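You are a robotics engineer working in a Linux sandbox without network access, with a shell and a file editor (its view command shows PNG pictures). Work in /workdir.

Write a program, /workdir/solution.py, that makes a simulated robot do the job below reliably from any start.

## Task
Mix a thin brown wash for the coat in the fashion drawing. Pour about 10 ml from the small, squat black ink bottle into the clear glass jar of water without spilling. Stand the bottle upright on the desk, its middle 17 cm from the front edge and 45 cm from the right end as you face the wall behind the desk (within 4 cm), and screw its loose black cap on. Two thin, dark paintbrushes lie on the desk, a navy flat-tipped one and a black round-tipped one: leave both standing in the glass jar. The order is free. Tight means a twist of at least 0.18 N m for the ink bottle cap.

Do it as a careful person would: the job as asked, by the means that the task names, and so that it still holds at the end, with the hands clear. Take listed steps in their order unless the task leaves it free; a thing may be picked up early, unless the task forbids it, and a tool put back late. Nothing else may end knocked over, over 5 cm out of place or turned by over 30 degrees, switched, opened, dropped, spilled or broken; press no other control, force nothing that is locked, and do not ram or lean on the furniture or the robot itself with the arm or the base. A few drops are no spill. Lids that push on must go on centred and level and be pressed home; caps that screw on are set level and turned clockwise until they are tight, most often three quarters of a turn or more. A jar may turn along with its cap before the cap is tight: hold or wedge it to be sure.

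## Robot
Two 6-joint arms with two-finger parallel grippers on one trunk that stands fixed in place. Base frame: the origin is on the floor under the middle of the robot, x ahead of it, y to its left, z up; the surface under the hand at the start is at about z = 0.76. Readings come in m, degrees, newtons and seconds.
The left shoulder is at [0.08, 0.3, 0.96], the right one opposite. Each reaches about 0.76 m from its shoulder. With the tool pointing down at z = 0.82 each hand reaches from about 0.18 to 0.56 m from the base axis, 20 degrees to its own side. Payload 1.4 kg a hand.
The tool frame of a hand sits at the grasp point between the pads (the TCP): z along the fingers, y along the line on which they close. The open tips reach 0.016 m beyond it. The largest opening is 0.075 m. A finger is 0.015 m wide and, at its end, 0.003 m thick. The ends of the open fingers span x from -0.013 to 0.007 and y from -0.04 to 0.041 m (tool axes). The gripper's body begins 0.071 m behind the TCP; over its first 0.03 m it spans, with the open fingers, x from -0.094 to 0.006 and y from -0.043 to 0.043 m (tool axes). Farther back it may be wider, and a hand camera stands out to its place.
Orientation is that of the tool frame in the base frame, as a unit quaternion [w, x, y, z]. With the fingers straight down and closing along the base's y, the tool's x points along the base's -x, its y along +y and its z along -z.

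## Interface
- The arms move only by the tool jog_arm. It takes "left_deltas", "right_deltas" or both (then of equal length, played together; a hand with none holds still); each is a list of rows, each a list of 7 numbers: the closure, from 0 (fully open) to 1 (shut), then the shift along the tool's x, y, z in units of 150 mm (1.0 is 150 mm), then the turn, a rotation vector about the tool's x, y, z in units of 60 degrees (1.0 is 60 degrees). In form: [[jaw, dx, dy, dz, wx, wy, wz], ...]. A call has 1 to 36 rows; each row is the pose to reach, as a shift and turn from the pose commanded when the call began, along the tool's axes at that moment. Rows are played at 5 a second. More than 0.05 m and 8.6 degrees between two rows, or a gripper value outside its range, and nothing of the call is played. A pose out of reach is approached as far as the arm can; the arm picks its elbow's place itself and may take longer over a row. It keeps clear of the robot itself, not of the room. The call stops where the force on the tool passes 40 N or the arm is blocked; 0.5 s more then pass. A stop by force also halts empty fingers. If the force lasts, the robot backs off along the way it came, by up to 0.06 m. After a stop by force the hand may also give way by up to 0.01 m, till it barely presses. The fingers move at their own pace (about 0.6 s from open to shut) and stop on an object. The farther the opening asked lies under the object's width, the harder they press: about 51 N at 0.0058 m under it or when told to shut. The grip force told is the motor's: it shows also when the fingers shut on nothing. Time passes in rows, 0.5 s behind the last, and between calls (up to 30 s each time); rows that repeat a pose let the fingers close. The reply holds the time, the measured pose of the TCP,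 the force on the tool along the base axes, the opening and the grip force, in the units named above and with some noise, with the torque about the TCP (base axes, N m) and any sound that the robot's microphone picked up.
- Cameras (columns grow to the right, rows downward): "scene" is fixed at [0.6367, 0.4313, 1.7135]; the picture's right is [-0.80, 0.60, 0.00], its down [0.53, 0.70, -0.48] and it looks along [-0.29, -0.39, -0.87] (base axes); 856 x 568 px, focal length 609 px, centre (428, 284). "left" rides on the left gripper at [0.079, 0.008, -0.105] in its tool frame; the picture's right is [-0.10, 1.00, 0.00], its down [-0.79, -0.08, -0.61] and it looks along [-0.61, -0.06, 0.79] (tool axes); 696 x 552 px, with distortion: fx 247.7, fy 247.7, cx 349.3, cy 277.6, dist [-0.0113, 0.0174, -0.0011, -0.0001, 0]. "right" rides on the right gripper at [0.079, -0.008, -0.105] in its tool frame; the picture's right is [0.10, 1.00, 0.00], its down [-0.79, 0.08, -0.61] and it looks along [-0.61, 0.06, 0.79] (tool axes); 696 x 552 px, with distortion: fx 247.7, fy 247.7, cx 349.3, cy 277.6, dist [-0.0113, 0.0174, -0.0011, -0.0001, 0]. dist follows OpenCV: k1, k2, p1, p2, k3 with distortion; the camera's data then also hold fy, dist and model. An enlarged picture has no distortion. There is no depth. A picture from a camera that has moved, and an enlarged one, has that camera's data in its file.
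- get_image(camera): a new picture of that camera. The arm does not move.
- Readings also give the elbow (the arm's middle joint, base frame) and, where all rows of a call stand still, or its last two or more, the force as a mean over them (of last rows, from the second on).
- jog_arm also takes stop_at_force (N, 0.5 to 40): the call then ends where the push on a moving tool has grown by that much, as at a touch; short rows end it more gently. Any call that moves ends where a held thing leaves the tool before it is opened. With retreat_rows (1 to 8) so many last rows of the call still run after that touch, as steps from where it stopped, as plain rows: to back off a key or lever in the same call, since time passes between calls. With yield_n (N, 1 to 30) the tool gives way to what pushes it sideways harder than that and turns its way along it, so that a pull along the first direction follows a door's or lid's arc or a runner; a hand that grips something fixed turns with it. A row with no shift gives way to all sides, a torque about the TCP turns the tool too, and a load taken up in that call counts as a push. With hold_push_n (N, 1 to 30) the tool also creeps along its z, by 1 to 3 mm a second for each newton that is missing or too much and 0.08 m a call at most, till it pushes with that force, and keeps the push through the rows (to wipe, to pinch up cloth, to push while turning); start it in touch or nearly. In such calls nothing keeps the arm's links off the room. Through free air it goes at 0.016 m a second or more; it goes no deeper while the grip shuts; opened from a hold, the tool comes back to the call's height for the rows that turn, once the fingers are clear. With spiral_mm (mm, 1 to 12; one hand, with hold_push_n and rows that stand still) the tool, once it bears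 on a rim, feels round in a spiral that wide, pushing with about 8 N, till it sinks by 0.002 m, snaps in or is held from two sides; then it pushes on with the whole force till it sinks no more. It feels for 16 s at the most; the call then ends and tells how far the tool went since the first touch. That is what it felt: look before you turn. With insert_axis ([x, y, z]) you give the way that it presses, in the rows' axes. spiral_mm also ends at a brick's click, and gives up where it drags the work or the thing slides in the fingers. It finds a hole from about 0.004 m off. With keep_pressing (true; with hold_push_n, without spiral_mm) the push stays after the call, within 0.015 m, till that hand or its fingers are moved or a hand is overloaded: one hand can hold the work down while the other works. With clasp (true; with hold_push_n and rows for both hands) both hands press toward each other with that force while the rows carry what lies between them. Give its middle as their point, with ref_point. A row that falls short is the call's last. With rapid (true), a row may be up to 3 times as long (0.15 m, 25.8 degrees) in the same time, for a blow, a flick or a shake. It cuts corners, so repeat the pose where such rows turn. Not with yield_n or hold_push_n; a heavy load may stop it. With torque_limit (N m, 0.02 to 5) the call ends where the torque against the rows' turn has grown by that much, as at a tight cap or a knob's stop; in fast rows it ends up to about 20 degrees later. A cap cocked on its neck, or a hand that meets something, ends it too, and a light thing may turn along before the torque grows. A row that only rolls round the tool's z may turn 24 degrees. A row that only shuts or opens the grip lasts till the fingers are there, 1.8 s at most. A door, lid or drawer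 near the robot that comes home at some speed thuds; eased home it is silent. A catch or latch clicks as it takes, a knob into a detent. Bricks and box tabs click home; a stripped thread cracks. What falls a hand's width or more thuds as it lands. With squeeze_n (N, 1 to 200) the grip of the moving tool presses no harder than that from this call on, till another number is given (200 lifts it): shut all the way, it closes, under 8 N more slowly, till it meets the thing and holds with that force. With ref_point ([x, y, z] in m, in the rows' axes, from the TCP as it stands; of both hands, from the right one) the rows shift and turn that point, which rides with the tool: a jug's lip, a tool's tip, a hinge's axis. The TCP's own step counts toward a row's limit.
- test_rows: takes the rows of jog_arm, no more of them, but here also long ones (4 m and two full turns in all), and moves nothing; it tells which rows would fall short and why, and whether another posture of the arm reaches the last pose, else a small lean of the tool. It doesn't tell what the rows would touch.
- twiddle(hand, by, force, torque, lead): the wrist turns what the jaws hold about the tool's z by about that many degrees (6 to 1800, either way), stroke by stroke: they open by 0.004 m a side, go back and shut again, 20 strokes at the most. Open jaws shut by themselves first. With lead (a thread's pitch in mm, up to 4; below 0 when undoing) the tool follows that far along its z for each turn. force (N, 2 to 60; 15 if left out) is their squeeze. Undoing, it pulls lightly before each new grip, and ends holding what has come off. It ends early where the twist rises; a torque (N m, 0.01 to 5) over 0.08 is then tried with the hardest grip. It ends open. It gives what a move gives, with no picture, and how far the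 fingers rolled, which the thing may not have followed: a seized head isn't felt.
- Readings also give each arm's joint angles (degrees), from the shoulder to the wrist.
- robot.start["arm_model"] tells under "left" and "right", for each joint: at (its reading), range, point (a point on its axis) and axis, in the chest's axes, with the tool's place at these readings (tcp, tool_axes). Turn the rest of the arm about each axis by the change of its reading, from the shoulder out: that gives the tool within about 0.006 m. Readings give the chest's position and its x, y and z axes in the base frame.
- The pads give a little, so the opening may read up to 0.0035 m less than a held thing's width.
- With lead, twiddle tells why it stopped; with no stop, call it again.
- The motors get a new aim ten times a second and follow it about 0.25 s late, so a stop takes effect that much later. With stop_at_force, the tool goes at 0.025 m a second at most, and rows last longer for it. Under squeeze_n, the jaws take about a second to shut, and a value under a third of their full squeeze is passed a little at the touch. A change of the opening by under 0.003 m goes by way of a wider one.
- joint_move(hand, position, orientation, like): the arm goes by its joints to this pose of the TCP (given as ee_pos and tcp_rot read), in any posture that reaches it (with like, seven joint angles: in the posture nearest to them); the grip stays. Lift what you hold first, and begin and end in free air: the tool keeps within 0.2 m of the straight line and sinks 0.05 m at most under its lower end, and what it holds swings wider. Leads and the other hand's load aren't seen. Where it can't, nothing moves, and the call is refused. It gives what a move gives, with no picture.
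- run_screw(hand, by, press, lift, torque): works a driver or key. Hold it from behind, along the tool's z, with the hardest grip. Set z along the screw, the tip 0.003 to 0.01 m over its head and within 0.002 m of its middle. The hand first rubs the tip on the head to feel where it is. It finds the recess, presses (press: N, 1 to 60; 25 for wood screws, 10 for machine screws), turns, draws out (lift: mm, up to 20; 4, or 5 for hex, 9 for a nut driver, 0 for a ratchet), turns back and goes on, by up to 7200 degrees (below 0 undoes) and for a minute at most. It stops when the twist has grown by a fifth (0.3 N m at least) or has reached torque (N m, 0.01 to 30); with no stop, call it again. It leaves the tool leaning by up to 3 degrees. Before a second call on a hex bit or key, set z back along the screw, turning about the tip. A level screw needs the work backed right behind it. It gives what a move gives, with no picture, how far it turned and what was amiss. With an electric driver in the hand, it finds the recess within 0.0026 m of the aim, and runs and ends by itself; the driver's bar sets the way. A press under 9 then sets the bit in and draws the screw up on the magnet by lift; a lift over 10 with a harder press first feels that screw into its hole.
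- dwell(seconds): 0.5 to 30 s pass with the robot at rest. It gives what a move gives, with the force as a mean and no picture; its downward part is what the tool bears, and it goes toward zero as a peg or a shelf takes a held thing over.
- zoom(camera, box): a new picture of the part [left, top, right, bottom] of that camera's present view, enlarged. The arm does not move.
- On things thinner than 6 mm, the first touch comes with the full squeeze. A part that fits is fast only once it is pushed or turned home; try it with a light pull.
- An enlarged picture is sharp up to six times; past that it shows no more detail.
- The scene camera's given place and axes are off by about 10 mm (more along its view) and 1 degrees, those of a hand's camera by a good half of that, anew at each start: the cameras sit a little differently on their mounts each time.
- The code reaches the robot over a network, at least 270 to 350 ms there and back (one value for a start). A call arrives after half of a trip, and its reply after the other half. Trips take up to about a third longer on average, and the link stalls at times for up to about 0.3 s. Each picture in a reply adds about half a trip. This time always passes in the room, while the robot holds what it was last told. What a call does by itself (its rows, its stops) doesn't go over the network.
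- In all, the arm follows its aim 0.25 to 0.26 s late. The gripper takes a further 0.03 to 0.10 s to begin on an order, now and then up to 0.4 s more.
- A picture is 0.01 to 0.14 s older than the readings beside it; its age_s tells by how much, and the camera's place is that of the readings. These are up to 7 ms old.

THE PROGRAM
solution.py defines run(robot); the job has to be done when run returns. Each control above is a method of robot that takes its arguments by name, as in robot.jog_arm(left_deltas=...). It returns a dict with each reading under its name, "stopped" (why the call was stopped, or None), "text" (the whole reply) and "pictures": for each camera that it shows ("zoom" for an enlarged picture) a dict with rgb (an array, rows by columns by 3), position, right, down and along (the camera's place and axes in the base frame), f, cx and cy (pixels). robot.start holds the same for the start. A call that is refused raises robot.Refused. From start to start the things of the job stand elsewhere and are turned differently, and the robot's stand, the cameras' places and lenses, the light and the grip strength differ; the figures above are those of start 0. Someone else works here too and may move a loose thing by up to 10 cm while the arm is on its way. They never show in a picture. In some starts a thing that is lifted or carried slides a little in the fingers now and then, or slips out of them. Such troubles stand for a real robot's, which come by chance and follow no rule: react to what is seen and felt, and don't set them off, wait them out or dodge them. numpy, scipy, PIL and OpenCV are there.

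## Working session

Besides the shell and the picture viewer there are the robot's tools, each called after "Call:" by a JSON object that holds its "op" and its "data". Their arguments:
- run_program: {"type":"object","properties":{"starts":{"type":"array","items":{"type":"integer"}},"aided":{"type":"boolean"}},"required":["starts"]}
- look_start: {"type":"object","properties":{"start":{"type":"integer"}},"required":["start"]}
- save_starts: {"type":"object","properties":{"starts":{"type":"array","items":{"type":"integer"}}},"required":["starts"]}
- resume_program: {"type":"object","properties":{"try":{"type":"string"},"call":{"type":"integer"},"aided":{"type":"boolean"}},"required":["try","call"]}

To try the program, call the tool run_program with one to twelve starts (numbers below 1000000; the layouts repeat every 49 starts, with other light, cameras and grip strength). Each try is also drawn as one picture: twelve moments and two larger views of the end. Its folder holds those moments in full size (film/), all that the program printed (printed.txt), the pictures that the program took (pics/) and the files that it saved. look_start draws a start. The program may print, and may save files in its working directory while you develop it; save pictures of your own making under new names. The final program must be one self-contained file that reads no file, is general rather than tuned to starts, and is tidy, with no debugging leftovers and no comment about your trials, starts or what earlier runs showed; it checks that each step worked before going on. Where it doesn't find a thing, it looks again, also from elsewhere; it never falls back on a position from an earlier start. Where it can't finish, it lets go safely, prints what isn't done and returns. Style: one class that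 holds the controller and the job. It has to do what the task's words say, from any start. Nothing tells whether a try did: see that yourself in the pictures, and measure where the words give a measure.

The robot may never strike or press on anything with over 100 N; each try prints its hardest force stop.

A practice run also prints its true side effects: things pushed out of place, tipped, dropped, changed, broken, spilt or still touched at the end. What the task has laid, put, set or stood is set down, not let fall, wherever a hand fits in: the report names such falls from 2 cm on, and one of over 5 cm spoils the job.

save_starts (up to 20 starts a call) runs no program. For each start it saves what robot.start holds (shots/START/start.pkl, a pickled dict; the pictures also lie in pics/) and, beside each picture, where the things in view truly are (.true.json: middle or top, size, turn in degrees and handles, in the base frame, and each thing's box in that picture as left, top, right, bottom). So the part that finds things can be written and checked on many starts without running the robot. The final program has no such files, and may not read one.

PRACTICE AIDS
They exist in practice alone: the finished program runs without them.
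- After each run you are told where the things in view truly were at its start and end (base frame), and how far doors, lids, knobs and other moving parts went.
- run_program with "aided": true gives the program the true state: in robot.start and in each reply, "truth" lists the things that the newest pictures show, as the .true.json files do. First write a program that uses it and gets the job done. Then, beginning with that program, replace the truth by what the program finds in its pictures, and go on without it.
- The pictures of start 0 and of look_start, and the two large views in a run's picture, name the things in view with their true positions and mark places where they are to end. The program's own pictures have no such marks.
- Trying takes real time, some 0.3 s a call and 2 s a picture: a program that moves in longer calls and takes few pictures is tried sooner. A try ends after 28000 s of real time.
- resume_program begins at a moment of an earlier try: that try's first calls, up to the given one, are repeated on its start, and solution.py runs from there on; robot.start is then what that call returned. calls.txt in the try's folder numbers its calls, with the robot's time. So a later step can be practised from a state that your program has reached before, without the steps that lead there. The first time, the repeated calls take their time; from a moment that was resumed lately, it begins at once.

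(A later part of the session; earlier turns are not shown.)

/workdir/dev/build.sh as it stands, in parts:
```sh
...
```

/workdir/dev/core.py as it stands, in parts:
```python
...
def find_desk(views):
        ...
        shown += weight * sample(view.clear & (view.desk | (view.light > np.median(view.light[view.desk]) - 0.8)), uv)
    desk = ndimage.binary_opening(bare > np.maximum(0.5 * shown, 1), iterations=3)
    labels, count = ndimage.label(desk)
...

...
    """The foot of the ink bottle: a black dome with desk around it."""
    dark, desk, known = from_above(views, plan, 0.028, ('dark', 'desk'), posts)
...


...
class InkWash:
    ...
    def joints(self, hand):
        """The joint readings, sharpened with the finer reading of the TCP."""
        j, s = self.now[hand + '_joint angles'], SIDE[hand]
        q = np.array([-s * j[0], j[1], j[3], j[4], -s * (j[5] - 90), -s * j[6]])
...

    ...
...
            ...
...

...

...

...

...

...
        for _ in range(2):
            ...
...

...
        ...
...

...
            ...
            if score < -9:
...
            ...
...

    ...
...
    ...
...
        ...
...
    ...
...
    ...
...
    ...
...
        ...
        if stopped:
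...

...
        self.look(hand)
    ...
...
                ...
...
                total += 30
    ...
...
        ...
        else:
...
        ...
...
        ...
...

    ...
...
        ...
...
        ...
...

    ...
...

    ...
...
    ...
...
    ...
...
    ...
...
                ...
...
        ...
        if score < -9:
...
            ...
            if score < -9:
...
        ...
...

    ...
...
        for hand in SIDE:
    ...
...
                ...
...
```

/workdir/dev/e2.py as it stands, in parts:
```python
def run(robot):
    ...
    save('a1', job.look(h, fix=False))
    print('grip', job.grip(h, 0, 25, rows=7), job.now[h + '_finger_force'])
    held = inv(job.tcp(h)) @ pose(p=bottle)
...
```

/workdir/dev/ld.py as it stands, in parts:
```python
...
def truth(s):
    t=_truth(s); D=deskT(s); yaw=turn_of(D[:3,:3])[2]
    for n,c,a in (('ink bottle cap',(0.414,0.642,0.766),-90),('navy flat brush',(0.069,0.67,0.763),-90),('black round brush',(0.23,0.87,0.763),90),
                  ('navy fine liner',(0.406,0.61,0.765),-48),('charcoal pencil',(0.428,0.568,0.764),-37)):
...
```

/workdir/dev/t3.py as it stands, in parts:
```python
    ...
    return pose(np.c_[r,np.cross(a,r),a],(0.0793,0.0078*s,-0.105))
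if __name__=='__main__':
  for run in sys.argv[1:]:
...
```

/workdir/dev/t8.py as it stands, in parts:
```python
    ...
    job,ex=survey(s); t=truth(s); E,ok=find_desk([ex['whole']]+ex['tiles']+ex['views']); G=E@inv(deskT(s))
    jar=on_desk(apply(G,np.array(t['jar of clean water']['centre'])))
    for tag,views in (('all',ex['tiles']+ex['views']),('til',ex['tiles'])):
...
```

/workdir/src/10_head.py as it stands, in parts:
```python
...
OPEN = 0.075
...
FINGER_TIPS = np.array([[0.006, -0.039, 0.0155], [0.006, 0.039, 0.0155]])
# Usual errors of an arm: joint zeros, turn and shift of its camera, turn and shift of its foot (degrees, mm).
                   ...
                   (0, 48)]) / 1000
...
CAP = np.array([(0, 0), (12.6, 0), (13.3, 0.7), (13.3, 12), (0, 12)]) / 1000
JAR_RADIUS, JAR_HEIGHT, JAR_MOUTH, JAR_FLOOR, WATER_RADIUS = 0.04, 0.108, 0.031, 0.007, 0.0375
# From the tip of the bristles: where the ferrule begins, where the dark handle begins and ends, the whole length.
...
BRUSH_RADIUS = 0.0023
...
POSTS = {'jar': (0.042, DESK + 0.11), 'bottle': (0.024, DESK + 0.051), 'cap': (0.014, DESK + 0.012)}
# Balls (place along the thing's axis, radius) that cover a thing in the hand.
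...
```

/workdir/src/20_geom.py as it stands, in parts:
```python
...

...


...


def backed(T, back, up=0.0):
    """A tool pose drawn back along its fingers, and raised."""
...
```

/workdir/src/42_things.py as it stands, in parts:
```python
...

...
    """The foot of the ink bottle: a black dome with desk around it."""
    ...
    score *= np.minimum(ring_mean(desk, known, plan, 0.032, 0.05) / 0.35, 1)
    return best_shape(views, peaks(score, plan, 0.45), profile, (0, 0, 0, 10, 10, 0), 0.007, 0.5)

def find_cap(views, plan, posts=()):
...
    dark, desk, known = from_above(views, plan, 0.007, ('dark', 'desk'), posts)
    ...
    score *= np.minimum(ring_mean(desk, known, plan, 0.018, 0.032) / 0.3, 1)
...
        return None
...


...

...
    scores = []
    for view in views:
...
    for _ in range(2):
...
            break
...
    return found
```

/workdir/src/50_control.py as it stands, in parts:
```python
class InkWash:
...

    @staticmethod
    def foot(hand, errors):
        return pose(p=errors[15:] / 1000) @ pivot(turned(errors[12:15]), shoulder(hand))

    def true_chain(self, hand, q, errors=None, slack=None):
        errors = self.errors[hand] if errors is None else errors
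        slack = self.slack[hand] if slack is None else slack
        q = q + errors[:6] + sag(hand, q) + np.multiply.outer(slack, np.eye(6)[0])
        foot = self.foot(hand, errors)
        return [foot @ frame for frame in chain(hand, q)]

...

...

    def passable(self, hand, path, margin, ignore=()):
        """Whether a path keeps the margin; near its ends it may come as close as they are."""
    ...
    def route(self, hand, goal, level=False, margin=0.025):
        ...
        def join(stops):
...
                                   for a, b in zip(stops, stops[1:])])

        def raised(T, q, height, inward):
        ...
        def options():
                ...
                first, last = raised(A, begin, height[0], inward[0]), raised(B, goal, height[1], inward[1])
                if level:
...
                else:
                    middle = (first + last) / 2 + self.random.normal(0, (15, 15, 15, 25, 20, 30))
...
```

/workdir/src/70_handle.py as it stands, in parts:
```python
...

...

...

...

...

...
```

```bash
cd /workdir && python3 - <<'E'
import re
def sub(path, a, b):
    s=open(path).read(); assert s.count(a)==1,(path,a,s.count(a)); open(path,'w').write(s.replace(a,b))
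sub('src/10_head.py', """CAP = np.array([(0, 0), (12.6, 0), (13.3, 0.7), (13.3, 12), (0, 12)]) / 1000
""", """CAPPED = np.r_[BOTTLE[:6], np.array([(13.3, 36.6), (13.3, 49.3), (12.6, 50), (0, 50)]) / 1000]
CAP = np.array([(0, 0), (12.6, 0), (13.3, 0.7), (13.3, 12), (0, 12)]) / 1000
""")
sub('src/10_head.py', "BOTTLE_HEIGHT, CAPPED_HEIGHT, LIP = 0.048, 0.05, np.array([0.0095, 0, 0.048])\n",
"""BOTTLE_WIDTH, BOTTLE_HEIGHT, CAPPED_HEIGHT, LIP = 0.0454, 0.048, 0.05, np.array([-0.0095, 0, 0.048])
CAP_WIDTH, CAP_HEIGHT, BITE = 0.0266, 0.012, 0.0085          # the fingers reach so far down the cap's side
""")
sub('src/10_head.py', "TIP = 0.016\n", "TIP, PAD = 0.016, np.array([-0.002, 0, 0.007])                # the fingers' end, and the middle of their pads\n")
sub('src/42_things.py', '''def find_bottle(views, plan, posts=()):''', '''def find_bottle(views, plan, profile, posts=()):''')
sub('src/42_things.py', '''peaks(score, plan, 0.45), BOTTLE,''', '''peaks(score, plan, 0.45), profile,''')
sub('src/42_things.py', '''    """The foot of the cap: a low black ring."""''', '''    """The pose of the cap, a low black ring, with z toward its opening, in which a pale liner shows."""''')
sub('src/42_things.py', '''    return best_shape(views, peaks(score, plan, 0.42), CAP, (0, 0, 0, 10, 10, 0), 0.005, 0.45)
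''', '''    foot = best_shape(views, peaks(score, plan, 0.42), CAP, (0, 0, 0, 10, 10, 0), 0.005, 0.45)
    if foot is None:
        return None
    inside = make_plan(foot - 0.012, foot + 0.012, 0.0005)
    bright, radius = from_above(views, inside, 0.008, ('bright',))[0], np.linalg.norm(inside.points - foot, axis=-1)
    open_up = bright[radius < 0.004].mean() - bright[np.abs(radius - 0.0095) < 0.0015].mean() > 0.18
    return pose(p=foot) if open_up else pose(leaning(0, 0), foot + CAP_HEIGHT * EZ)
''')
s=open('src/42_things.py').read()
s+='''

def find_standing(views, jar):
    """The frames, at the tips, of up to two thin dark handles that lean on the jar's rim."""
    azimuth, skew, tilt = grid(np.arange(0, 360, 3), np.arange(-48, 49, 6), np.arange(4, 36, 2))
    R = rot(EZ, azimuth + skew) @ rot(EY, tilt)
    rim = jar + (JAR_MOUTH - BRUSH_RADIUS) * rot(EZ, azimuth)[..., 0] + JAR_HEIGHT * EZ
    tips = rim - R[..., 2] * (JAR_HEIGHT - JAR_FLOOR) / R[:, 2, 2:]
    poses = pose(R, tips)[np.linalg.norm((tips - jar)[:, :2], axis=1) < WATER_RADIUS + 0.002]
    points = apply(poses, np.linspace(0.075, 0.156, 18)[:, None] * EZ)
    scores = []
    for view in views:
        size = 2 * int(0.006 / pixel_size(view, jar + JAR_HEIGHT * EZ)) + 3
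        beside = cv2.morphologyEx(view.bright, cv2.MORPH_CLOSE, cv2.getStructuringElement(cv2.MORPH_ELLIPSE, (size, size)))
        thin = cv2.GaussianBlur(np.clip(2 - 2 * view.bright / beside, 0, 1), (0, 0), size / 14)
        scores.append(sample(np.where(view.clear, thin, 0.2), project(view, points), 0.2))
    scores, found = np.array(scores), []
    for _ in range(2):
        score = np.sqrt(np.maximum(scores.mean(2), 0)).mean(0) ** 2
        if score.max() < 0.4:
            break
        found.append(poses[np.argmax(score)])
        scores[:, np.linalg.norm(apply(inv(found[-1]), points)[..., :2], axis=-1) < 0.004] = 0.1
    return found
'''
open('src/42_things.py','w').write(s)

sub('src/20_geom.py', '''def backed(T, back, up=0.0):''', '''def between_pads(T):
    """A turned thing's pose in the tool frame, once the pads have centred it and set it across their line."""
    z = unit(T[:3, 2] * (1, 0, 1))
    return pose(np.c_[np.cross(EY, z), EY, z], T[:3, 3] * (1, 0, 1))


def tilt_of(T):
    """How far a frame's z is off the vertical, up or down."""
    return np.degrees(np.arccos(np.minimum(np.abs(T[..., 2, 2]), 1)))


def backed(T, back, up=0.0):''')

sub('src/50_control.py', '''            if level:
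                poses = self.true_chain(hand, np.array(stops))[-1]
                return np.concatenate([self.line(hand, a, b) for a, b in zip(poses, poses[1:])])
            return np.concatenate([self.joint_line(a, b) for a, b in zip(stops, stops[1:])])
''', '''            return np.concatenate([self.level_line(hand, a, b) if level else self.joint_line(a, b)
                                   for a, b in zip(stops, stops[1:])])
''')
sub('src/50_control.py', '''    def passable(self''', '''    def level_line(self, hand, a, b):
        """A straight line between two sets of joint angles, turning about the vertical the way the joints would."""
        poses = self.true_chain(hand, self.joint_line(a, b))[-1]
        swing = wrap(np.diff(heading_of(poses[:, :3, 1]))).sum()
        middle = pose(rot(EZ, swing / 2) @ poses[0, :3, :3], poses[[0, -1], :3, 3].mean(0))
        return np.r_[self.line(hand, poses[0], middle), self.line(hand, middle, poses[-1])]

    def passable(self''')
sub('src/50_control.py', '''                    middle = between(*self.true_chain(hand, np.array([first, last]))[-1], 2)[1]
                    middle = self.solve(hand, shifted(middle, self.random.normal(0, (0.08, 0.08, 0.03))))
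''', '''                    halfway = self.true_chain(hand, (first + last) / 2)[-1]
                    R = rot(EZ, heading_of(halfway[:3, 1]) - heading_of(A[:3, 1])) @ A[:3, :3]
                    middle = self.solve(hand, pose(R, halfway[:3, 3] + self.random.normal(0, (0.08, 0.08, 0.03))))
''')

p='src/70_handle.py'
sub(p, "find_bottle(views, search_plan(self.desk, 0.002), hiding)", "find_bottle(views, search_plan(self.desk, 0.002), self.shape('bottle'), hiding)")
sub(p, '''    def spot_jar(self''', '''    def shape(self, name):
        if name in BRUSHES:
            return rod(*BRUSHES[name][1:3])
        return CAP if name == 'cap' else CAPPED if 'cap on' in self.done else BOTTLE

    def spot_jar(self''')
sub(p, '''        shape = rod(*BRUSHES[name][1:3]) if name in BRUSHES else {'bottle': BOTTLE, 'cap': CAP}[name]
        T, support = fit_shape([view], T, shape, spread, reach, least=0.25)
        return T if support > 0.4 else None
''', '''        T, support = fit_shape([view], T, self.shape(name), spread, reach, least=0.25)
        return T if support > 0.35 else None
''')
sub(p, '''    def hold(self, hand, name, T, width, squeeze, rest):
        """Shuts the fingers on a thing at T; rest is its pose when it lies or stands on the desk's origin."""''',
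'''    def hold(self, hand, name, T, width, squeeze, rest=None):
        """Shuts the fingers on a thing at T; rest is its pose on the desk, if it is not lying there now."""''')
sub(p, '''        self.held[hand] = SimpleNamespace(name=name, T=inv(self.tcp(hand)) @ T, width=width, reached=reached, rest=rest)
''', '''        self.held[hand] = self.grasped(name, T, self.tcp(hand), width, rest)
        self.held[hand].reached = reached
''')
sub(p, '''    def hold(self, hand''', '''    @staticmethod
    def grasped(name, T, tool, width, rest=None):
        """The record of a thing in the hand: its pose in the tool frame, and how it would rest at the origin."""
        held = between_pads(inv(tool) @ T)
        if rest is None:
            x = unit(np.cross(tool[:3, 1], T[:3, 2]))
            rest = pose(np.c_[x, np.cross(T[:3, 2], x), T[:3, 2]], T[2, 3] * EZ)
        return SimpleNamespace(name=name, T=held, width=width, reached=width, rest=rest)

    def hold(self, hand''')
sub(p, "self.hold(hand, name, T, width, squeeze, shifted(T, -T[:3, 3] * (1, 1, 0)))", "self.hold(hand, name, T, width, squeeze)")
E
cat > src/80_job.py <<'E'

    # ------------------------------------------------------------ the bottle

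    def bottle_grasps(self, lean):
        R = leaning(np.arange(-180, 180, 7.5), lean)
        return pose(R, on_desk(self.place('bottle'), 0.018) - R @ PAD)

    def carry_bottle(self, spots, bonus):
        """Stands the bottle on a good one of the spots; where no hand can do that at once, it goes there in stages."""
        good, stages = spots[bonus > max(bonus.max() - 1.2, -9)], self.free_spots()
        if not len(good):
            raise RuntimeError('there is no free place for the bottle')
        bonus = np.r_[bonus - bonus.max(), -4 - 8 * cdist(stages, good).min(1)]
        spots = np.r_[spots, stages]
        for _ in range(3):
            if cdist(good, [on_desk(self.place('bottle'))]).min() < 0.02:
                return
            plans = []
            for hand, lean in zip(*grid(list(SIDE), (0, 15, 30, 42))):
                score, grasp = self.best_grasp(hand, 'bottle', self.bottle_grasps(lean), BOTTLE_WIDTH + 0.017)
                if score > -9:
                    held = self.grasped('bottle', self.where['bottle'], grasp, BOTTLE_WIDTH)
                    plans.append((score + self.best_stand(hand, held, spots, bonus)[0] - lean / 100, str(hand), grasp))
            score, hand, grasp = max(plans, key=lambda plan: plan[0], default=(-99, None, None))
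            if score < -50:
                break
            self.clear_for(hand)
            self.pick(hand, 'bottle', grasp, BOTTLE_WIDTH, 30)
            self.put(hand, spots, bonus)
        raise RuntimeError('the bottle cannot be brought to its place')

    def clear_for(self, hand):
        """Gets the other arm out of the way, and makes sure of the jar, which all paths go around."""
        self.park(OTHER[hand])
        self.confirm_jar(OTHER[hand])

    def tipping(self, heading, tilt):
        """Poses of the bottle as its mouth comes down over the jar, away from a heading."""
        jar, t = self.place('jar'), np.radians(tilt)[..., None]
        R = rot(EZ, heading) @ rot(EY, -tilt)
        lip = jar + 0.006 * rot(EZ, heading)[..., 0] + 0.08 * np.maximum(1 - t / 0.7, 0) * EZ * 0
        lip = lip + (JAR_HEIGHT + 0.009 + BOTTLE_HEIGHT * np.maximum(np.cos(t), 0) + 0.0132 * np.sin(t)) * EZ
        return pose(R, lip - R @ LIP)

    def pouring(self, hand, held, heading, tilt):
        """The tool's poses for the pour; the upright bottle waits beside the jar, on the shoulder's side."""
        aside = 0.08 * np.maximum(1 - tilt / 40, 0)[..., None] * unit((shoulder(hand) - self.place('jar')) * (1, 1, 0))
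        return shifted(self.tipping(heading, tilt), aside) @ inv(held.T)

    def best_pour(self, hand, held):
        """The score of the best heading to pour from, and that heading."""
        heading, tilt = np.meshgrid(np.arange(-180, 180, 7.5), (0, 15, 30, 45, 60, 75, POUR_TILT + 3), indexing='ij')
        poses = self.pouring(hand, held, heading, tilt)
        score = self.ease(hand, poses, BOTTLE_WIDTH, ('bottle', 'other'), 0.004, loaded=False)
        score -= np.nan_to_num(np.abs(np.diff(self.solve(hand, poses), axis=1)).max((1, 2))) / 40
        return score.max(), heading[np.argmax(score), 0]

    def pour_plan(self):
        """The hand that pours and its grasp, after bringing the bottle nearer if need be."""
        for _ in range(2):
            plans = []
            for hand, lean in zip(*grid(list(SIDE), (-8, 0, 8))):
                poses = self.bottle_grasps(lean)
                score, grasp = self.best_grasp(hand, 'bottle', poses, BOTTLE_WIDTH + 0.017)
                pour = self.best_pour(hand, self.grasped('bottle', self.where['bottle'], poses[0], BOTTLE_WIDTH))[0]
                plans.append((score + pour - abs(lean) / 30, pour, str(hand), grasp))
            score, _, hand, grasp = max(plans, key=lambda plan: plan[0])
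            if score > -9:
                return hand, grasp
            _, pour, hand, _ = max(plans, key=lambda plan: plan[1])
            if pour < -9:
                break
            self.carry_bottle(*self.turning_spots(hand))
        raise RuntimeError('no hand can pour from the bottle into the jar')

    def tip(self, hand, heading, tilt, speed):
        """Tips the bottle on from where it is."""
        now = np.degrees(np.arccos((self.tcp(hand) @ self.held[hand].T)[2, 2]))
        tilts = np.linspace(now, tilt, 3 + int(abs(tilt - now)))
        path = self.solve(hand, self.pouring(hand, self.held[hand], np.full(len(tilts), heading), tilts))
        if joint_room(path).min() < -2 or self.follow(hand, np.r_[[self.joints(hand)], path[1:]], speed):
            raise RuntimeError('the bottle cannot be tipped')

    def pour(self):
        hand, grasp = self.pour_plan()
        self.clear_for(hand)
        self.pick(hand, 'bottle', grasp, BOTTLE_WIDTH, 30)
        for _ in range(4):
            self.measure_held(hand)
            score, heading = self.best_pour(hand, self.held[hand])
            if score < -9:
                raise RuntimeError('the bottle cannot be brought over the jar')
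            self.travel(hand, self.pouring(hand, self.held[hand], heading, np.zeros(())), level=True, speed=0.7)
            if self.confirm_jar(OTHER[hand]) < 0.004:
                break
        try:
            self.measure_held(hand)
            self.tip(hand, heading, 55, 0.6)
            if not self.measure_held(hand) or self.confirm_jar(OTHER[hand]) > 0.006:
                raise RuntimeError('the bottle is not safely over the jar')
            self.tip(hand, heading, 70, 0.3)
            self.settle(hand, self.pouring(hand, self.held[hand], heading, np.array(70.0)), 0.002)
            self.done.add('poured')
            self.tip(hand, heading, POUR_TILT, 0.06)
            self.call('dwell', seconds=6)
            self.measure_held(hand)
        finally:
            if self.holding(hand):
                self.tip(hand, heading, 0, 0.6)
        spots, bonus = self.turning_spots(self.cap_hands()[1])
        self.put(hand, spots, np.maximum(bonus, -3))

    # ------------------------------------------------------------ the cap

    def cap_grasps(self, leans):
        return pinches(on_desk(self.place('cap'), 0.0025), leaning(*grid(np.arange(-180, 180, 5), leans)))

    def cap_hands(self):
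        """The hand that picks the cap up, and the one that screws it on: the other, if it must be turned over."""
        cap = self.place('cap')
        near = min(SIDE, key=lambda hand: np.linalg.norm(shoulder(hand) - cap))
        return near, OTHER[near] if self.where['cap'][2, 2] > 0 else near

    def drag_cap(self, hand):
        """Draws a far cap nearer with the shut fingertips, the hand lying on its side."""
        cap = on_desk(self.place('cap'))
        toward = heading_of(cap - shoulder(hand))
        heading, lean, roll = grid(toward + np.arange(-30, 31, 10), np.arange(45, 71, 2.5), (-90, 90))
        R, way = leaning(heading, lean) @ rot(EZ, roll), rot(EZ, heading)[..., 0]
        poses = pose(R, cap + 0.004 * way + 0.0065 * EZ - TIP * R[..., 2])
        ends = shifted(poses, -0.08 * way)
        score = self.ease(hand, np.stack([poses, shifted(poses, 0.025 * EZ - 0.01 * way), ends], 1), 0, ('desk', 'cap'))
        track = cap - way[:, None] * np.linspace(0.02, 0.08, 7)[:, None]
        score += np.minimum(self.gap(track, ['cap']) / 0.02, 1).mean(1) - lean / 40
        if score.max() < -9:
            raise RuntimeError('the cap is out of reach')
        k = np.argmax(score)
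        self.jaw[hand] = 0
        self.travel(hand, shifted(poses[k], 0.04 * EZ - 0.05 * way[k]))
        self.look(hand)
        self.recheck(hand, 'cap')
        begin = shifted(poses[k], on_desk(self.place('cap')) - cap)
        self.shift(hand, shifted(begin, 0.015 * EZ), tolerance=0.0015, point=TIP * EZ)
        self.shift(hand, begin, 0.15, tolerance=0.001, point=TIP * EZ)
        self.shift(hand, shifted(begin, -0.08 * way[k]), 0.15)
        self.shift(hand, shifted(self.tcp(hand), 0.012 * EZ + 0.004 * way[k]), 0.15)
        self.shift(hand, shifted(self.tcp(hand), 0.03 * EZ - 0.02 * way[k]))
        self.note('cap', shifted(self.where['cap'], -0.073 * way[k]))
        self.recheck(hand, 'cap')

    def hand_over(self, hand):
        """Passes the cap to the other hand, which takes it from its closed top."""
        other, held, n = OTHER[hand], self.held[hand], 40000
        R = leaning(self.random.uniform(-150, 150, n), self.random.uniform(0, 100, n))
        gives = pose(R @ rot(EZ, self.random.uniform(-180, 180, n)),
                     self.random.uniform((0.24, -0.16, DESK + 0.04), (0.55, 0.16, DESK + 0.19), (n, 3)))
        takes = pose(rot(EZ, self.random.choice((-90, 90), n)), (BITE - TIP) * EZ)
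        k = self.best_meeting(hand, np.stack([gives, backed(gives, 0.05)], 1), gives @ held.T @ takes, 0.045,
                              3 * (DESK - gives[:, 2, 3]))
        self.travel(hand, gives[k])
        self.measure_held(hand)
        self.take_from(hand, takes[k], CAP_WIDTH, 30, pose(leaning(0, 0), (DESK + CAP_HEIGHT) * EZ))
        self.let_go(hand)
        self.shift(hand, backed(self.tcp(hand), 0.05))
        self.check_hold(other)
        self.park(hand)

    def take_from(self, hand, take, width, squeeze, rest):
        """The other hand takes hold of what a hand holds, at a pose in that thing's frame."""
        other, held = OTHER[hand], self.held[hand]
        self.jaw[other] = width + 0.02
        self.travel(other, backed(self.tcp(hand) @ held.T @ take, 0.05))
        self.measure_held(hand)
        T = self.tcp(hand) @ held.T
        self.shift(other, backed(T @ take, 0.025), tolerance=0.0015)
        self.shift(other, T @ take, 0.25, tolerance=0.0008)
        self.hold(other, held.name, T, width, squeeze, rest)

    def over_neck(self, hand, heading, height):
        """Tool poses that hold the cap level over the bottle, with its top at a height."""
        return pose(leaning(heading, 0), on_desk(self.place('bottle'), height)) @ inv(self.held[hand].T)

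    def turn_cap(self, hand, T, by, speed=1.0):
        """Turns a hand clockwise, seen from the top of a cap whose pose is T."""
        poses = T @ pose(rot(EZ, np.linspace(0, by, 3 + int(abs(by) / 2)))) @ inv(T) @ self.tcp(hand)
        stopped = self.follow(hand, self.solve(hand, poses), speed)
        if stopped:
            raise RuntimeError(f'the {hand} hand cannot turn the cap: {stopped}')

    def set_cap_on(self, hand, heading):
        """Lays the cap on the bottle's neck and presses it home."""
        self.travel(hand, self.over_neck(hand, heading, 0.14))
        if not self.measure_held(hand) or tilt_of(self.held[hand].T) > 8:
            raise RuntimeError('the cap does not sit well in the hand')
        self.look(hand)
        self.recheck(hand, 'bottle')
        self.shift(hand, self.over_neck(hand, heading, 0.085), 0.6)
        self.recheck(hand, 'bottle')
        rim = apply(self.held[hand].T, CAP_HEIGHT * EZ)
        self.shift(hand, self.over_neck(hand, heading, 0.065), tolerance=0.0006, point=rim)
        self.shift(hand, self.over_neck(hand, heading, 0.053), 0.15)
        self.bear_down(hand, 6)
        self.bear_down(hand, 14)
        if (self.tcp(hand) @ self.held[hand].T)[2, 3] > DESK + 0.0555:
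            self.bear_down(hand, 0)
            self.shift(hand, self.over_neck(hand, heading, 0.1), 0.3)
            return False
        return True

    def run_cap_down(self, hand, heading, sweep):
        """Turns the cap, pressing on it, till it has sunk along the thread; the desk holds the bottle meanwhile."""
        held, total, sunk = self.held[hand], 0, 0
        while True:
            top = (self.tcp(hand) @ held.T)[2, 3]
            for k in np.arange(30, sweep + 1, 30):
                T = self.tcp(hand) @ held.T
                poses = pose(leaning(heading - k + np.linspace(30, 0, 16), 0), T[:3, 3]) @ inv(held.T)
                if self.follow(hand, self.solve(hand, poses)):
                    raise RuntimeError('the cap cannot be turned')
                total += 30
            sunk += top - (self.tcp(hand) @ held.T)[2, 3]
            self.bear_down(hand, 0)
            T = self.tcp(hand) @ held.T
            self.let_go(hand)
            self.note('bottle', pose(p=on_desk(T[:3, 3])))
            if total >= 400 and sunk > 0.0016 or total > 900:
                return sunk > 0.0016
            self.turn_cap(hand, pose(leaning(0, 0), T[:3, 3]), -30 * (sweep // 30))
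            self.settle(hand, pose(leaning(heading, 0), T[:3, 3]) @ inv(held.T))
            self.hold(hand, 'cap', self.tcp(hand) @ held.T, CAP_WIDTH, 40, held.rest)
            self.bear_down(hand, 14)

    def screw_cap_on(self):
        picker, hand = self.cap_hands()
        if self.sweeps(hand, on_desk(self.place('bottle'))[None])[1][0] < 120:
            self.carry_bottle(*self.turning_spots(hand))
        self.clear_for(picker)
        leans = np.arange(0, 53, 2.5) if picker != hand else [0]
        for _ in range(3):
            score, grasp = self.best_grasp(picker, 'cap', self.cap_grasps(leans), CAP_WIDTH + 0.017)
            if score > 0:
                break
            self.drag_cap(picker)
        else:
            raise RuntimeError('the cap cannot be grasped')
        self.pick(picker, 'cap', grasp, CAP_WIDTH, 25)
        if picker != hand:
            self.measure_held(picker)
            self.hand_over(picker)
        heading, sweep = (values[0] for values in self.sweeps(hand, on_desk(self.place('bottle'))[None]))
        if not any(self.set_cap_on(hand, heading) for _ in range(3)):
            raise RuntimeError('the cap does not go over the neck')
        self.done.add('cap on')
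        screwed = self.run_cap_down(hand, heading, sweep)
        self.shift(hand, shifted(self.tcp(hand), 0.05 * EZ))
        if not screwed:
            raise RuntimeError('the cap has not taken the thread')

    def twist(self, hand):
        return -np.dot(self.now[hand + '_torque'], self.tcp(hand)[:3, 2])

    def tighten_cap(self):
        """Lifts the bottle by its cap, so that the other hand can hold it from the side, and turns the cap tight."""
        grasps = pose(leaning(np.arange(-180, 180, 7.5), 0), on_desk(self.place('bottle'), CAPPED_HEIGHT - BITE + TIP))
        plans = [(*self.best_grasp(hand, 'bottle', grasps, CAP_WIDTH + 0.017), hand) for hand in SIDE]
        score, grasp, hand = max(plans, key=lambda plan: plan[0])
        if score < -9:
            self.carry_bottle(*self.turning_spots(min(SIDE, key=lambda h: np.linalg.norm(shoulder(h) - self.place('bottle')))))
            return self.tighten_cap()
        self.clear_for(hand)
        self.pick(hand, 'bottle', grasp, CAP_WIDTH, 45)
        other, held, n = OTHER[hand], self.held[hand], 40000
        if not self.measure_held(hand):
            raise RuntimeError('the bottle has not come up with its cap')
        tilt = self.random.uniform(0, 35, n)
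        R = rot(EZ, self.random.uniform(-180, 180, n)) @ rot(EY, tilt) @ rot(EZ, self.random.uniform(-180, 180, n))
        bottles = pose(R, self.random.uniform((0.24, -0.25, DESK + 0.02), (0.56, 0.25, DESK + 0.15), (n, 3)))
        R = leaning(self.random.choice((-110, 70), n) + self.random.uniform(-15, 15, n), self.random.uniform(75, 105, n))
        R = R @ rot(EZ, self.random.choice((0, 180), n))
        takes = pose(R, 0.0135 * EZ - R @ PAD)
        turns = bottles[:, None] @ pose(rot(EZ, (0, -20, -40))) @ inv(held.T)
        k = self.best_meeting(hand, turns, bottles @ takes, BOTTLE_WIDTH + 0.02, 5 * (DESK - bottles[:, 2, 3]) - tilt / 100)
        self.travel(hand, turns[k, 0], speed=0.7)
        self.take_from(hand, takes[k], BOTTLE_WIDTH, 50, held.rest)
        for _ in range(15):
            T = self.tcp(hand) @ held.T @ pose(leaning(0, 0))
            for turn in range(5, 41, 5):
                self.turn_cap(hand, T, 5, 0.4)
                if self.twist(hand) > TIGHT:
                    self.done.add('cap tight')
                    break
            self.send(hand, [self.joints(hand)] * 3)
            if 'cap tight' in self.done:
                break
            self.grip(hand, CAP_WIDTH + 0.012)
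            self.turn_cap(hand, T, -turn)
            self.hold(hand, 'bottle', self.tcp(hand) @ held.T, CAP_WIDTH, 45, held.rest)
        self.let_go(other)
        self.shift(other, backed(self.tcp(other), 0.05))
        self.park(other)
        self.measure_held(hand)
        spots, bonus = self.goal_spots()
        stages = self.free_spots()
        self.put(hand, np.r_[spots, stages], np.r_[bonus, -4 - 8 * cdist(stages, spots).min(1)])
        if 'cap tight' not in self.done:
            raise RuntimeError('the cap does not get tight')

    def goal_spots(self):
        offsets = np.stack(grid(*[np.linspace(-0.02, 0.02, 5)] * 2, [0]), -1)
        return apply(self.desk, GOAL + offsets), -100 * np.linalg.norm(offsets, axis=1)

    def stand_bottle(self):
        self.carry_bottle(*self.goal_spots())
        self.done.add('bottle placed')

    # ------------------------------------------------------------ the brushes

    def dips(self):
        """Poses of a brush that stands in the jar, leaning a little toward the rim, spun about itself in every way."""
        azimuth, tilt, spin = grid(np.arange(0, 360, 45), (7, 15, 23), np.arange(0, 360, 15))
        tips = self.place('jar') - 0.065 * np.tan(np.radians(tilt))[:, None] * rot(EZ, azimuth)[..., 0]
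        return pose(rot(EZ, azimuth) @ rot(EY, tilt) @ rot(EZ, spin - azimuth), tips + (JAR_FLOOR + 0.002) * EZ)

    def best_dip(self, hand, held):
        """The score of the best way to stand a brush in the jar, and the tool's poses: above, in and drawn back."""
        dips = self.dips()
        inside = dips @ inv(held.T)
        poses = np.stack([shifted(inside, 0.125 * dips[:, :3, 2]), inside, backed(inside, 0.03, 0.02)], 1)
        rough = np.minimum(joint_room(self.solve(hand, poses)).min(1) / 15, 1) - tilt_of(dips) / 60
        best = np.argsort(-rough + self.random.uniform(0, 0.3, len(rough)))[:60]
        score = self.ease(hand, poses[best], 0.02, ('other',), 0.005, loaded=False) - tilt_of(dips[best]) / 60
        return score.max(), poses[best[np.argmax(score)]]

    def brush_grasps(self, name, places):
        T = self.where[name]
        back, lean, along = grid((0, 180), np.arange(-30, 51, 10), places)
        return pinches(on_desk(apply(T, along[:, None] * EZ), 0.0003), leaning(heading_of(T[:3, 2]) + back, lean))

    def brush_plan(self, name):
        """The score of the best grasp from which a brush can be stood in the jar, the hand and that grasp."""
        self.place(name)
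        plans = [(-99, None, None)]
        for hand in SIDE:
            grasps = self.brush_grasps(name, np.linspace(0.125, BRUSHES[name][2] - 0.014, 3))
            scores = self.ease(hand, np.stack([grasps, hover(grasps)], 1), 0.017, ('desk', 'other'))
            for score, grasp in zip(scores[scores > 0], grasps[scores > 0]):
                score += self.best_dip(hand, self.grasped(name, self.where[name], grasp, 2 * BRUSH_RADIUS))[0]
                plans.append((score - tilt_of(grasp) / 100, hand, grasp))
        return max(plans, key=lambda plan: plan[0])

    def see_standing(self, hand):
        """How many brushes stand in the jar; they become obstacles."""
        jar = self.place('jar')
        views = self.observe(hand, jar + 0.1 * EZ)
        self.park(hand)
        views.append(self.zoom('scene', self.scene, around(jar + 0.1 * EZ, 0.11), 140))
        found = find_standing([view for view in views if view is not None], jar)
        for k, T in enumerate(found):
            for along in (0.125, 0.14, 0.16) + (0.18, 0.2) * (len(found) > 1):
                point = apply(T, along * EZ)
                self.posts[f'handle {k} {along}'] = (point, 0.006, point[2])
        return len(found)

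    def stand_brush(self, name):
        score, hand, grasp = self.brush_plan(name)
        if score < -9:
            raise RuntimeError(f'no hand can take the {name} to the jar')
        self.clear_for(hand)
        self.pick(hand, name, grasp, 2 * BRUSH_RADIUS, 25)
        for _ in range(4):
            self.measure_held(hand)
            score, (above, inside, away) = self.best_dip(hand, self.held[hand])
            if score < -9:
                raise RuntimeError(f'the {name} cannot be brought into the jar')
            self.travel(hand, above, speed=0.8)
            if self.confirm_jar(OTHER[hand]) < 0.004:
                break
        self.check_hold(hand)
        self.settle(hand, above, 0.002)
        self.shift(hand, inside, 0.35, tolerance=0.002)
        self.let_go(hand)
        self.shift(hand, away, 0.3)
        self.done.add(name)
        if self.see_standing(hand) < len(self.done & set(BRUSHES)):
            print('brush not seen')

    # ------------------------------------------------------------ the job

    def recover(self):
        """Sets down what the hands hold, draws them back and looks at the desk anew."""
        for hand in SIDE:
            self.anchor(hand)
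        if all(self.holding(hand) for hand in SIDE):
            hand = max(SIDE, key=lambda hand: self.held[hand].width)
            self.let_go(hand)
            self.slide(hand, backed(self.tcp(hand), 0.05))
        for hand in sorted(SIDE, key=self.holding):
            if self.holding(hand):
                spots = self.free_spots()
                self.put(hand, spots, -5 * np.linalg.norm(spots - self.tcp(hand)[:3, 3], axis=1))
            elif self.tcp(hand)[2, 3] < DESK + 0.07:
                self.slide(hand, hover(self.tcp(hand)))
            self.park(hand)
        self.look_around()

    def work(self):
        steps = (('poured', self.pour), ('cap on', self.screw_cap_on), ('cap tight', self.tighten_cap),
                 ('bottle placed', self.stand_bottle), *((name, lambda name=name: self.stand_brush(name)) for name in BRUSHES))
        self.take_stock(self.survey())
        for goal, step in steps:
            for _ in range(5):
                if goal in self.done:
                    break
                try:
                    step()
                except RuntimeError as trouble:
                    print(f'Trying again: {trouble}.')
                    self.recover()
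        for hand in SIDE:
            self.park(hand)
E
cat > src/90_run.py <<'E'


def run(robot):
    InkWash(robot).work()
E
sed -i 's/        lip = jar + 0.006 \* rot(EZ, heading)\[..., 0\] + 0.08 \* np.maximum(1 - t \/ 0.7, 0) \* EZ \* 0/        lip = jar + 0.006 * rot(EZ, heading)[..., 0]/' src/80_job.py
dev/build.sh
```

```text
built
```

```bash
cd /workdir && cat > dev/mock.py <<'E'
from ld import *
import core, time, sys, traceback, os
core.bending = lambda hand, q: np.zeros(np.shape(q))
class Refused(Exception): pass
class Fake:
    Refused = Refused
    def __init__(s, st):
        s.start = st; s.q = {}; s.t = 0; s.n = 0; s.op = {h: 0.075 for h in SIDE}; s.width = {h: 0 for h in SIDE}
        for h in SIDE: s.q[h] = qs(st, h)
        s.cmd = dict(s.q); s.watch = None
    def reply(s):
        r = dict(stopped=None, time_s=s.t, text=''); s.n += 1; s.t += 0.4
        for h in SIDE:
            q, k = s.q[h], SIDE[h]
            r[h + '_joint angles'] = [-k * q[0], q[1], 0, q[2], q[3], 90 - k * q[4], -k * q[5]]
            r[h + '_ee_pos'] = forward(h, q)[:3, 3]; r[h + '_opening'] = s.op[h]
            r[h + '_torque'] = -0.6 * forward(h, q)[:3, 2]; r[h + '_force'] = np.zeros(3); r[h + '_finger_force'] = 0
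        return r
    def dwell(s, seconds): s.t += seconds; return s.reply()
    def joint_move(s, hand, **a): s.cmd[hand] = s.q[hand]; return s.reply()
    def jog_arm(s, **a):
        for h in SIDE:
            if h + '_deltas' not in a: continue
            rows = np.array(a[h + '_deltas']); assert np.isfinite(rows).all() and 1 <= len(rows) <= 36, rows
            T = pose(turned(rows[:, 4:] * 60), rows[:, 1:4] * 0.15); P = np.r_[np.eye(4)[None], T]
            if np.linalg.norm(np.diff(P[:, :3, 3], axis=0), axis=1).max() > 0.05 or np.linalg.norm(turn_of((inv(P[:-1]) @ P[1:])[:, :3, :3]), axis=1).max() > 8.6: raise Refused('row too long')
            Q = inverse(h, forward(h, s.cmd[h]) @ T); assert np.isfinite(Q).all(), 'unreachable'
            for q in Q: s.q[h] = np.clip(s.q[h], q - 0.75 * FRICTION, q + 0.75 * FRICTION)
            s.cmd[h] = Q[-1]; s.t += len(rows) / 5 + 0.5
            s.op[h] = max((1 - rows[-1, 0]) * 0.075, s.width[h])
            if s.watch: s.watch(h, Q)
        return s.reply()
_g = {}
def gaps0():
    if not _g:
        if os.path.exists('/tmp/gaps0.pkl'): _g.update(pickle.load(open('/tmp/gaps0.pkl', 'rb')))
        else:
            job, ex = survey(2); views = ex['tiles'] + ex['views']; job.desk = find_desk([ex['whole']] + views)[0]
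            bare, known = from_above(views, job.plan, 0.004, ('desk',))
            job.take_stock(views)
            _g.update(bare=bare, known=known, desk=job.desk, where=job.where, plan=job.plan); pickle.dump(_g, open('/tmp/gaps0.pkl', 'wb'))
    return _g
class Mock(InkWash):
    def __init__(j, s, change=None):
        super().__init__(Fake(start(s))); j.s = s; j.change = change; j.notes = []; j.least = 1
    def survey(j):
        j.desk = deskT(j.s)
        for h in SIDE: j.anchor(h); j.slide(h, shifted(j.tcp(h), 0.035 * EZ)); j.park(h)
    def take_stock(j, views):
        t = truth(j.s); g = gaps0(); M = j.desk @ inv(g['desk'])
        j.note('jar', pose(p=on_desk(t['jar of clean water']['centre']))); j.note('bottle', pose(p=on_desk(t['ink bottle']['centre'])))
        j.note('cap', pose(p=on_desk(t['ink bottle cap']['centre']))); j.level = DESK + 0.06
        for n in BRUSHES: j.note(n, M @ g['where'][n])
        P = apply(inv(M), j.plan.points); clutter = sample((g['bare'] < 0.5) & g['known'], cells(g['plan'], P)) > 0.5
        for n, r in (('jar', 0.09), ('bottle', 0.05), ('cap', 0.017)): clutter &= np.linalg.norm(P - g['where'][n][:3, 3], axis=-1) > r
        x, y, _ = np.moveaxis(apply(inv(j.desk), j.plan.points), -1, 0)
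        j.gaps = ndimage.distance_transform_edt(~ndimage.binary_opening(clutter) & (x > 0) & (y > 0)).astype(np.float32) * j.plan.step
        j.floor = LOW_FLOOR
        if j.change: j.change(j)
    def look(j, *a, **k): return None
    def zoom(j, *a, **k): return None
    def look_around(j): pass
    def confirm_jar(j, *a): return 0
    def close_up(j, hand, name, T, *a, **k): return T
    def hold(j, hand, name, T, width, *a, **k): j.robot.width[hand] = width - 0.001; return super().hold(hand, name, T, width, *a, **k)
    def let_go(j, hand): j.robot.width[hand] = 0; return super().let_go(hand)
    def run_cap_down(j, *a): super().run_cap_down(*a); return True
    def see_standing(j, hand):
        assert j.observe(hand, j.place('jar') + 0.1 * EZ) , 'cannot observe'
        j.park(hand)
        for along in (0.125, 0.14, 0.16):
            p = apply(j.last_dip, along * EZ); p = p + 0.6 * (p - j.place('jar')) * (1, 1, 0); j.posts[f'h{along}'] = (p, 0.006, p[2])
        return 2
    def best_dip(j, hand, held):
        r = super().best_dip(hand, held); j.last_dip = r[1][1] @ held.T; return r
    def pick(j, hand, name, grasp, *a, **k):
        j.notes.append(f"{name[:6]}:{hand[0]}{tilt_of(grasp):.0f}"); return super().pick(hand, name, grasp, *a, **k)
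    def drag_cap(j, hand): j.notes.append('drag'); return super().drag_cap(hand)
    def recover(j):
        j.notes.append('RECOVER')
        if os.environ.get('TB'): traceback.print_exc()
        raise SystemError
def go(s, change=None, cls=None):
    j = (cls or Mock)(s, change); t = time.process_time()
    try: j.work()
    except SystemError: pass
    except Exception: traceback.print_exc()
    b = apply(inv(j.desk), j.where['bottle'][:3, 3]) - GOAL if 'bottle' in j.where else None
    print(s, len(j.done), ' '.join(j.notes), 'calls', j.robot.n, 'T %.0f cpu %.0f' % (j.robot.t, time.process_time() - t), b, flush=True)
    return j
if __name__ == '__main__':
    for s in map(int, sys.argv[1:]): go(s)
E
TB=1 dev/py dev/mock.py 0 2>&1 | tail -30
```

```text
0 6 bottle:r8 cap:l43 bottle:r0 black :l10 navy b:r0 calls 162 T 465 cpu 40 [-0. -0.  0.]
```

```bash
cd /workdir && export OMP_NUM_THREADS=1 OPENBLAS_NUM_THREADS=1; (timeout 570 dev/py dev/mock.py 1 2 4 5 9 19 24 28 29 30 32 > /tmp/m1.txt 2>&1 &  timeout 570 dev/py dev/mock.py 35 37 41 43 44 46 47 31 36 40 38 > /tmp/m2.txt 2>&1; wait); cat /tmp/m1.txt /tmp/m2.txt
```

```text
Trying again: no hand can pour from the bottle into the jar.
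1 0 bottle:r0 RECOVER calls 21 T 46 cpu 2 [-0.095  0.15   0.   ]
2 6 bottle:r8 drag cap:l43 bottle:r0 black :l20 navy b:r10 calls 170 T 505 cpu 7 [-0. -0.  0.]
Trying again: no hand can pour from the bottle into the jar.
4 0 bottle:r30 RECOVER calls 20 T 49 cpu 2 [-0.095  0.4    0.   ]
Trying again: the bottle cannot be brought to its place.
5 0 RECOVER calls 6 T 12 cpu 0 [ 0.04  -0.128  0.   ]
9 6 bottle:r42 bottle:r8 cap:l43 bottle:r0 bottle:r42 black :l0 navy b:r20 calls 188 T 534 cpu 17 [-0.  0.  0.]
19 6 bottle:r8 drag cap:l43 bottle:r0 black :l20 navy b:l10 calls 169 T 491 cpu 5 [ 0.    -0.001  0.   ]
Trying again: no hand can pour from the bottle into the jar.
24 0 bottle:r0 RECOVER calls 22 T 51 cpu 2 [-0.095  0.15   0.   ]
Trying again: the bottle cannot be brought to its place.
28 0 RECOVER calls 6 T 12 cpu 0 [ 0.046 -0.131  0.   ]
29 6 bottle:r42 bottle:r8 cap:l43 bottle:r0 bottle:r42 black :l0 navy b:r40 calls 192 T 546 cpu 12 [-0.  0.  0.]
30 6 bottle:r0 drag cap:l43 bottle:r0 black :l20 navy b:l10 calls 178 T 516 cpu 5 [ 0.    -0.001  0.   ]
Traceback (most recent call last):
  File "/workdir/dev/mock.py", line 85, in go
    try: j.work()
         ~~~~~~^^
  File "/workdir/dev/core.py", line 1994, in work
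    step()
    ~~~~^^
  File "/workdir/dev/core.py", line 1690, in pour
    self.put(hand, spots, np.maximum(bonus, -3))
    ~~~~~~~~^^^^^^^^^^^^^^^^^^^^^^^^^^^^^^^^^^^^
  File "/workdir/dev/core.py", line 1550, in put
    score, T = self.best_stand(hand, held, spots, bonus)
               ~~~~~~~~~~~~~~~^^^^^^^^^^^^^^^^^^^^^^^^^^
  File "/workdir/dev/core.py", line 1434, in best_stand
    gap = self.gap(apply(poses @ held.T, COVERS[held.name][:, :1] * EZ), [held.name]) - COVERS[held.name][:, 1]
          ~~~~~~~~^^^^^^^^^^^^^^^^^^^^^^^^^^^^^^^^^^^^^^^^^^^^^^^^^^^^^^^^^^^^^^^^^^^
  File "/workdir/dev/core.py", line 1415, in gap
    gap = sample(self.gaps, cells(self.plan, points))
  File "/workdir/dev/core.py", line 344, in sample
    values = cv2.remap(np.asarray(image, np.float32), padded.reshape(-1, 1024, 2), None, cv2.INTER_LINEAR,
cv2.error: OpenCV(4.12.0) /io/opencv/modules/imgproc/src/imgwarp.cpp:1703: error: (-215:Assertion failed) !_map1.empty() in function 'remap'

32 1 bottle:r8 calls 19 T 73 cpu 19 None
35 6 bottle:r8 drag cap:r40 bottle:l0 bottle:l42 black :l20 navy b:r10 calls 186 T 520 cpu 7 [-0.01 -0.01  0.  ]
37 6 bottle:r8 drag cap:l43 bottle:r0 black :l20 navy b:r10 calls 171 T 489 cpu 6 [ 0.    -0.001  0.   ]
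Trying again: the bottle cannot be brought to its place.
41 0 RECOVER calls 6 T 12 cpu 0 [ 0.035 -0.12   0.   ]
Traceback (most recent call last):
  File "/workdir/dev/mock.py", line 85, in go
    try: j.work()
         ~~~~~~^^
  File "/workdir/dev/core.py", line 1994, in work
    step()
    ~~~~^^
  File "/workdir/dev/core.py", line 1690, in pour
    self.put(hand, spots, np.maximum(bonus, -3))
    ~~~~~~~~^^^^^^^^^^^^^^^^^^^^^^^^^^^^^^^^^^^^
  File "/workdir/dev/core.py", line 1550, in put
    score, T = self.best_stand(hand, held, spots, bonus)
               ~~~~~~~~~~~~~~~^^^^^^^^^^^^^^^^^^^^^^^^^^
  File "/workdir/dev/core.py", line 1434, in best_stand
    gap = self.gap(apply(poses @ held.T, COVERS[held.name][:, :1] * EZ), [held.name]) - COVERS[held.name][:, 1]
          ~~~~~~~~^^^^^^^^^^^^^^^^^^^^^^^^^^^^^^^^^^^^^^^^^^^^^^^^^^^^^^^^^^^^^^^^^^^
  File "/workdir/dev/core.py", line 1415, in gap
    gap = sample(self.gaps, cells(self.plan, points))
  File "/workdir/dev/core.py", line 344, in sample
    values = cv2.remap(np.asarray(image, np.float32), padded.reshape(-1, 1024, 2), None, cv2.INTER_LINEAR,
cv2.error: OpenCV(4.12.0) /io/opencv/modules/imgproc/src/imgwarp.cpp:1703: error: (-215:Assertion failed) !_map1.empty() in function 'remap'

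43 1 bottle:l8 calls 21 T 72 cpu 1 None
44 6 bottle:r8 drag cap:l43 bottle:r0 black :l20 navy b:r10 calls 173 T 489 cpu 11 [ 0.    -0.001  0.   ]
46 6 bottle:r8 drag cap:l43 bottle:r0 black :l20 navy b:l10 calls 174 T 499 cpu 6 [-0. -0.  0.]
47 6 bottle:r8 cap:l50 bottle:r0 black :l20 navy b:r10 calls 170 T 485 cpu 10 [ 0.    -0.001  0.   ]
Trying again: the left hand finds no free way.
31 3 bottle:r8 cap:r47 bottle:l0 RECOVER calls 124 T 339 cpu 13 None
Trying again: the left hand finds no free way.
36 3 bottle:r8 cap:r47 bottle:l0 RECOVER calls 126 T 347 cpu 16 None
Trying again: no hand can pour from the bottle into the jar.
40 0 bottle:r15 RECOVER calls 22 T 49 cpu 2 [-0.095  0.275  0.   ]
38 6 bottle:r8 drag cap:r40 bottle:l0 bottle:l42 black :l20 navy b:l10 calls 182 T 509 cpu 8 [-0.  0.  0.]
```

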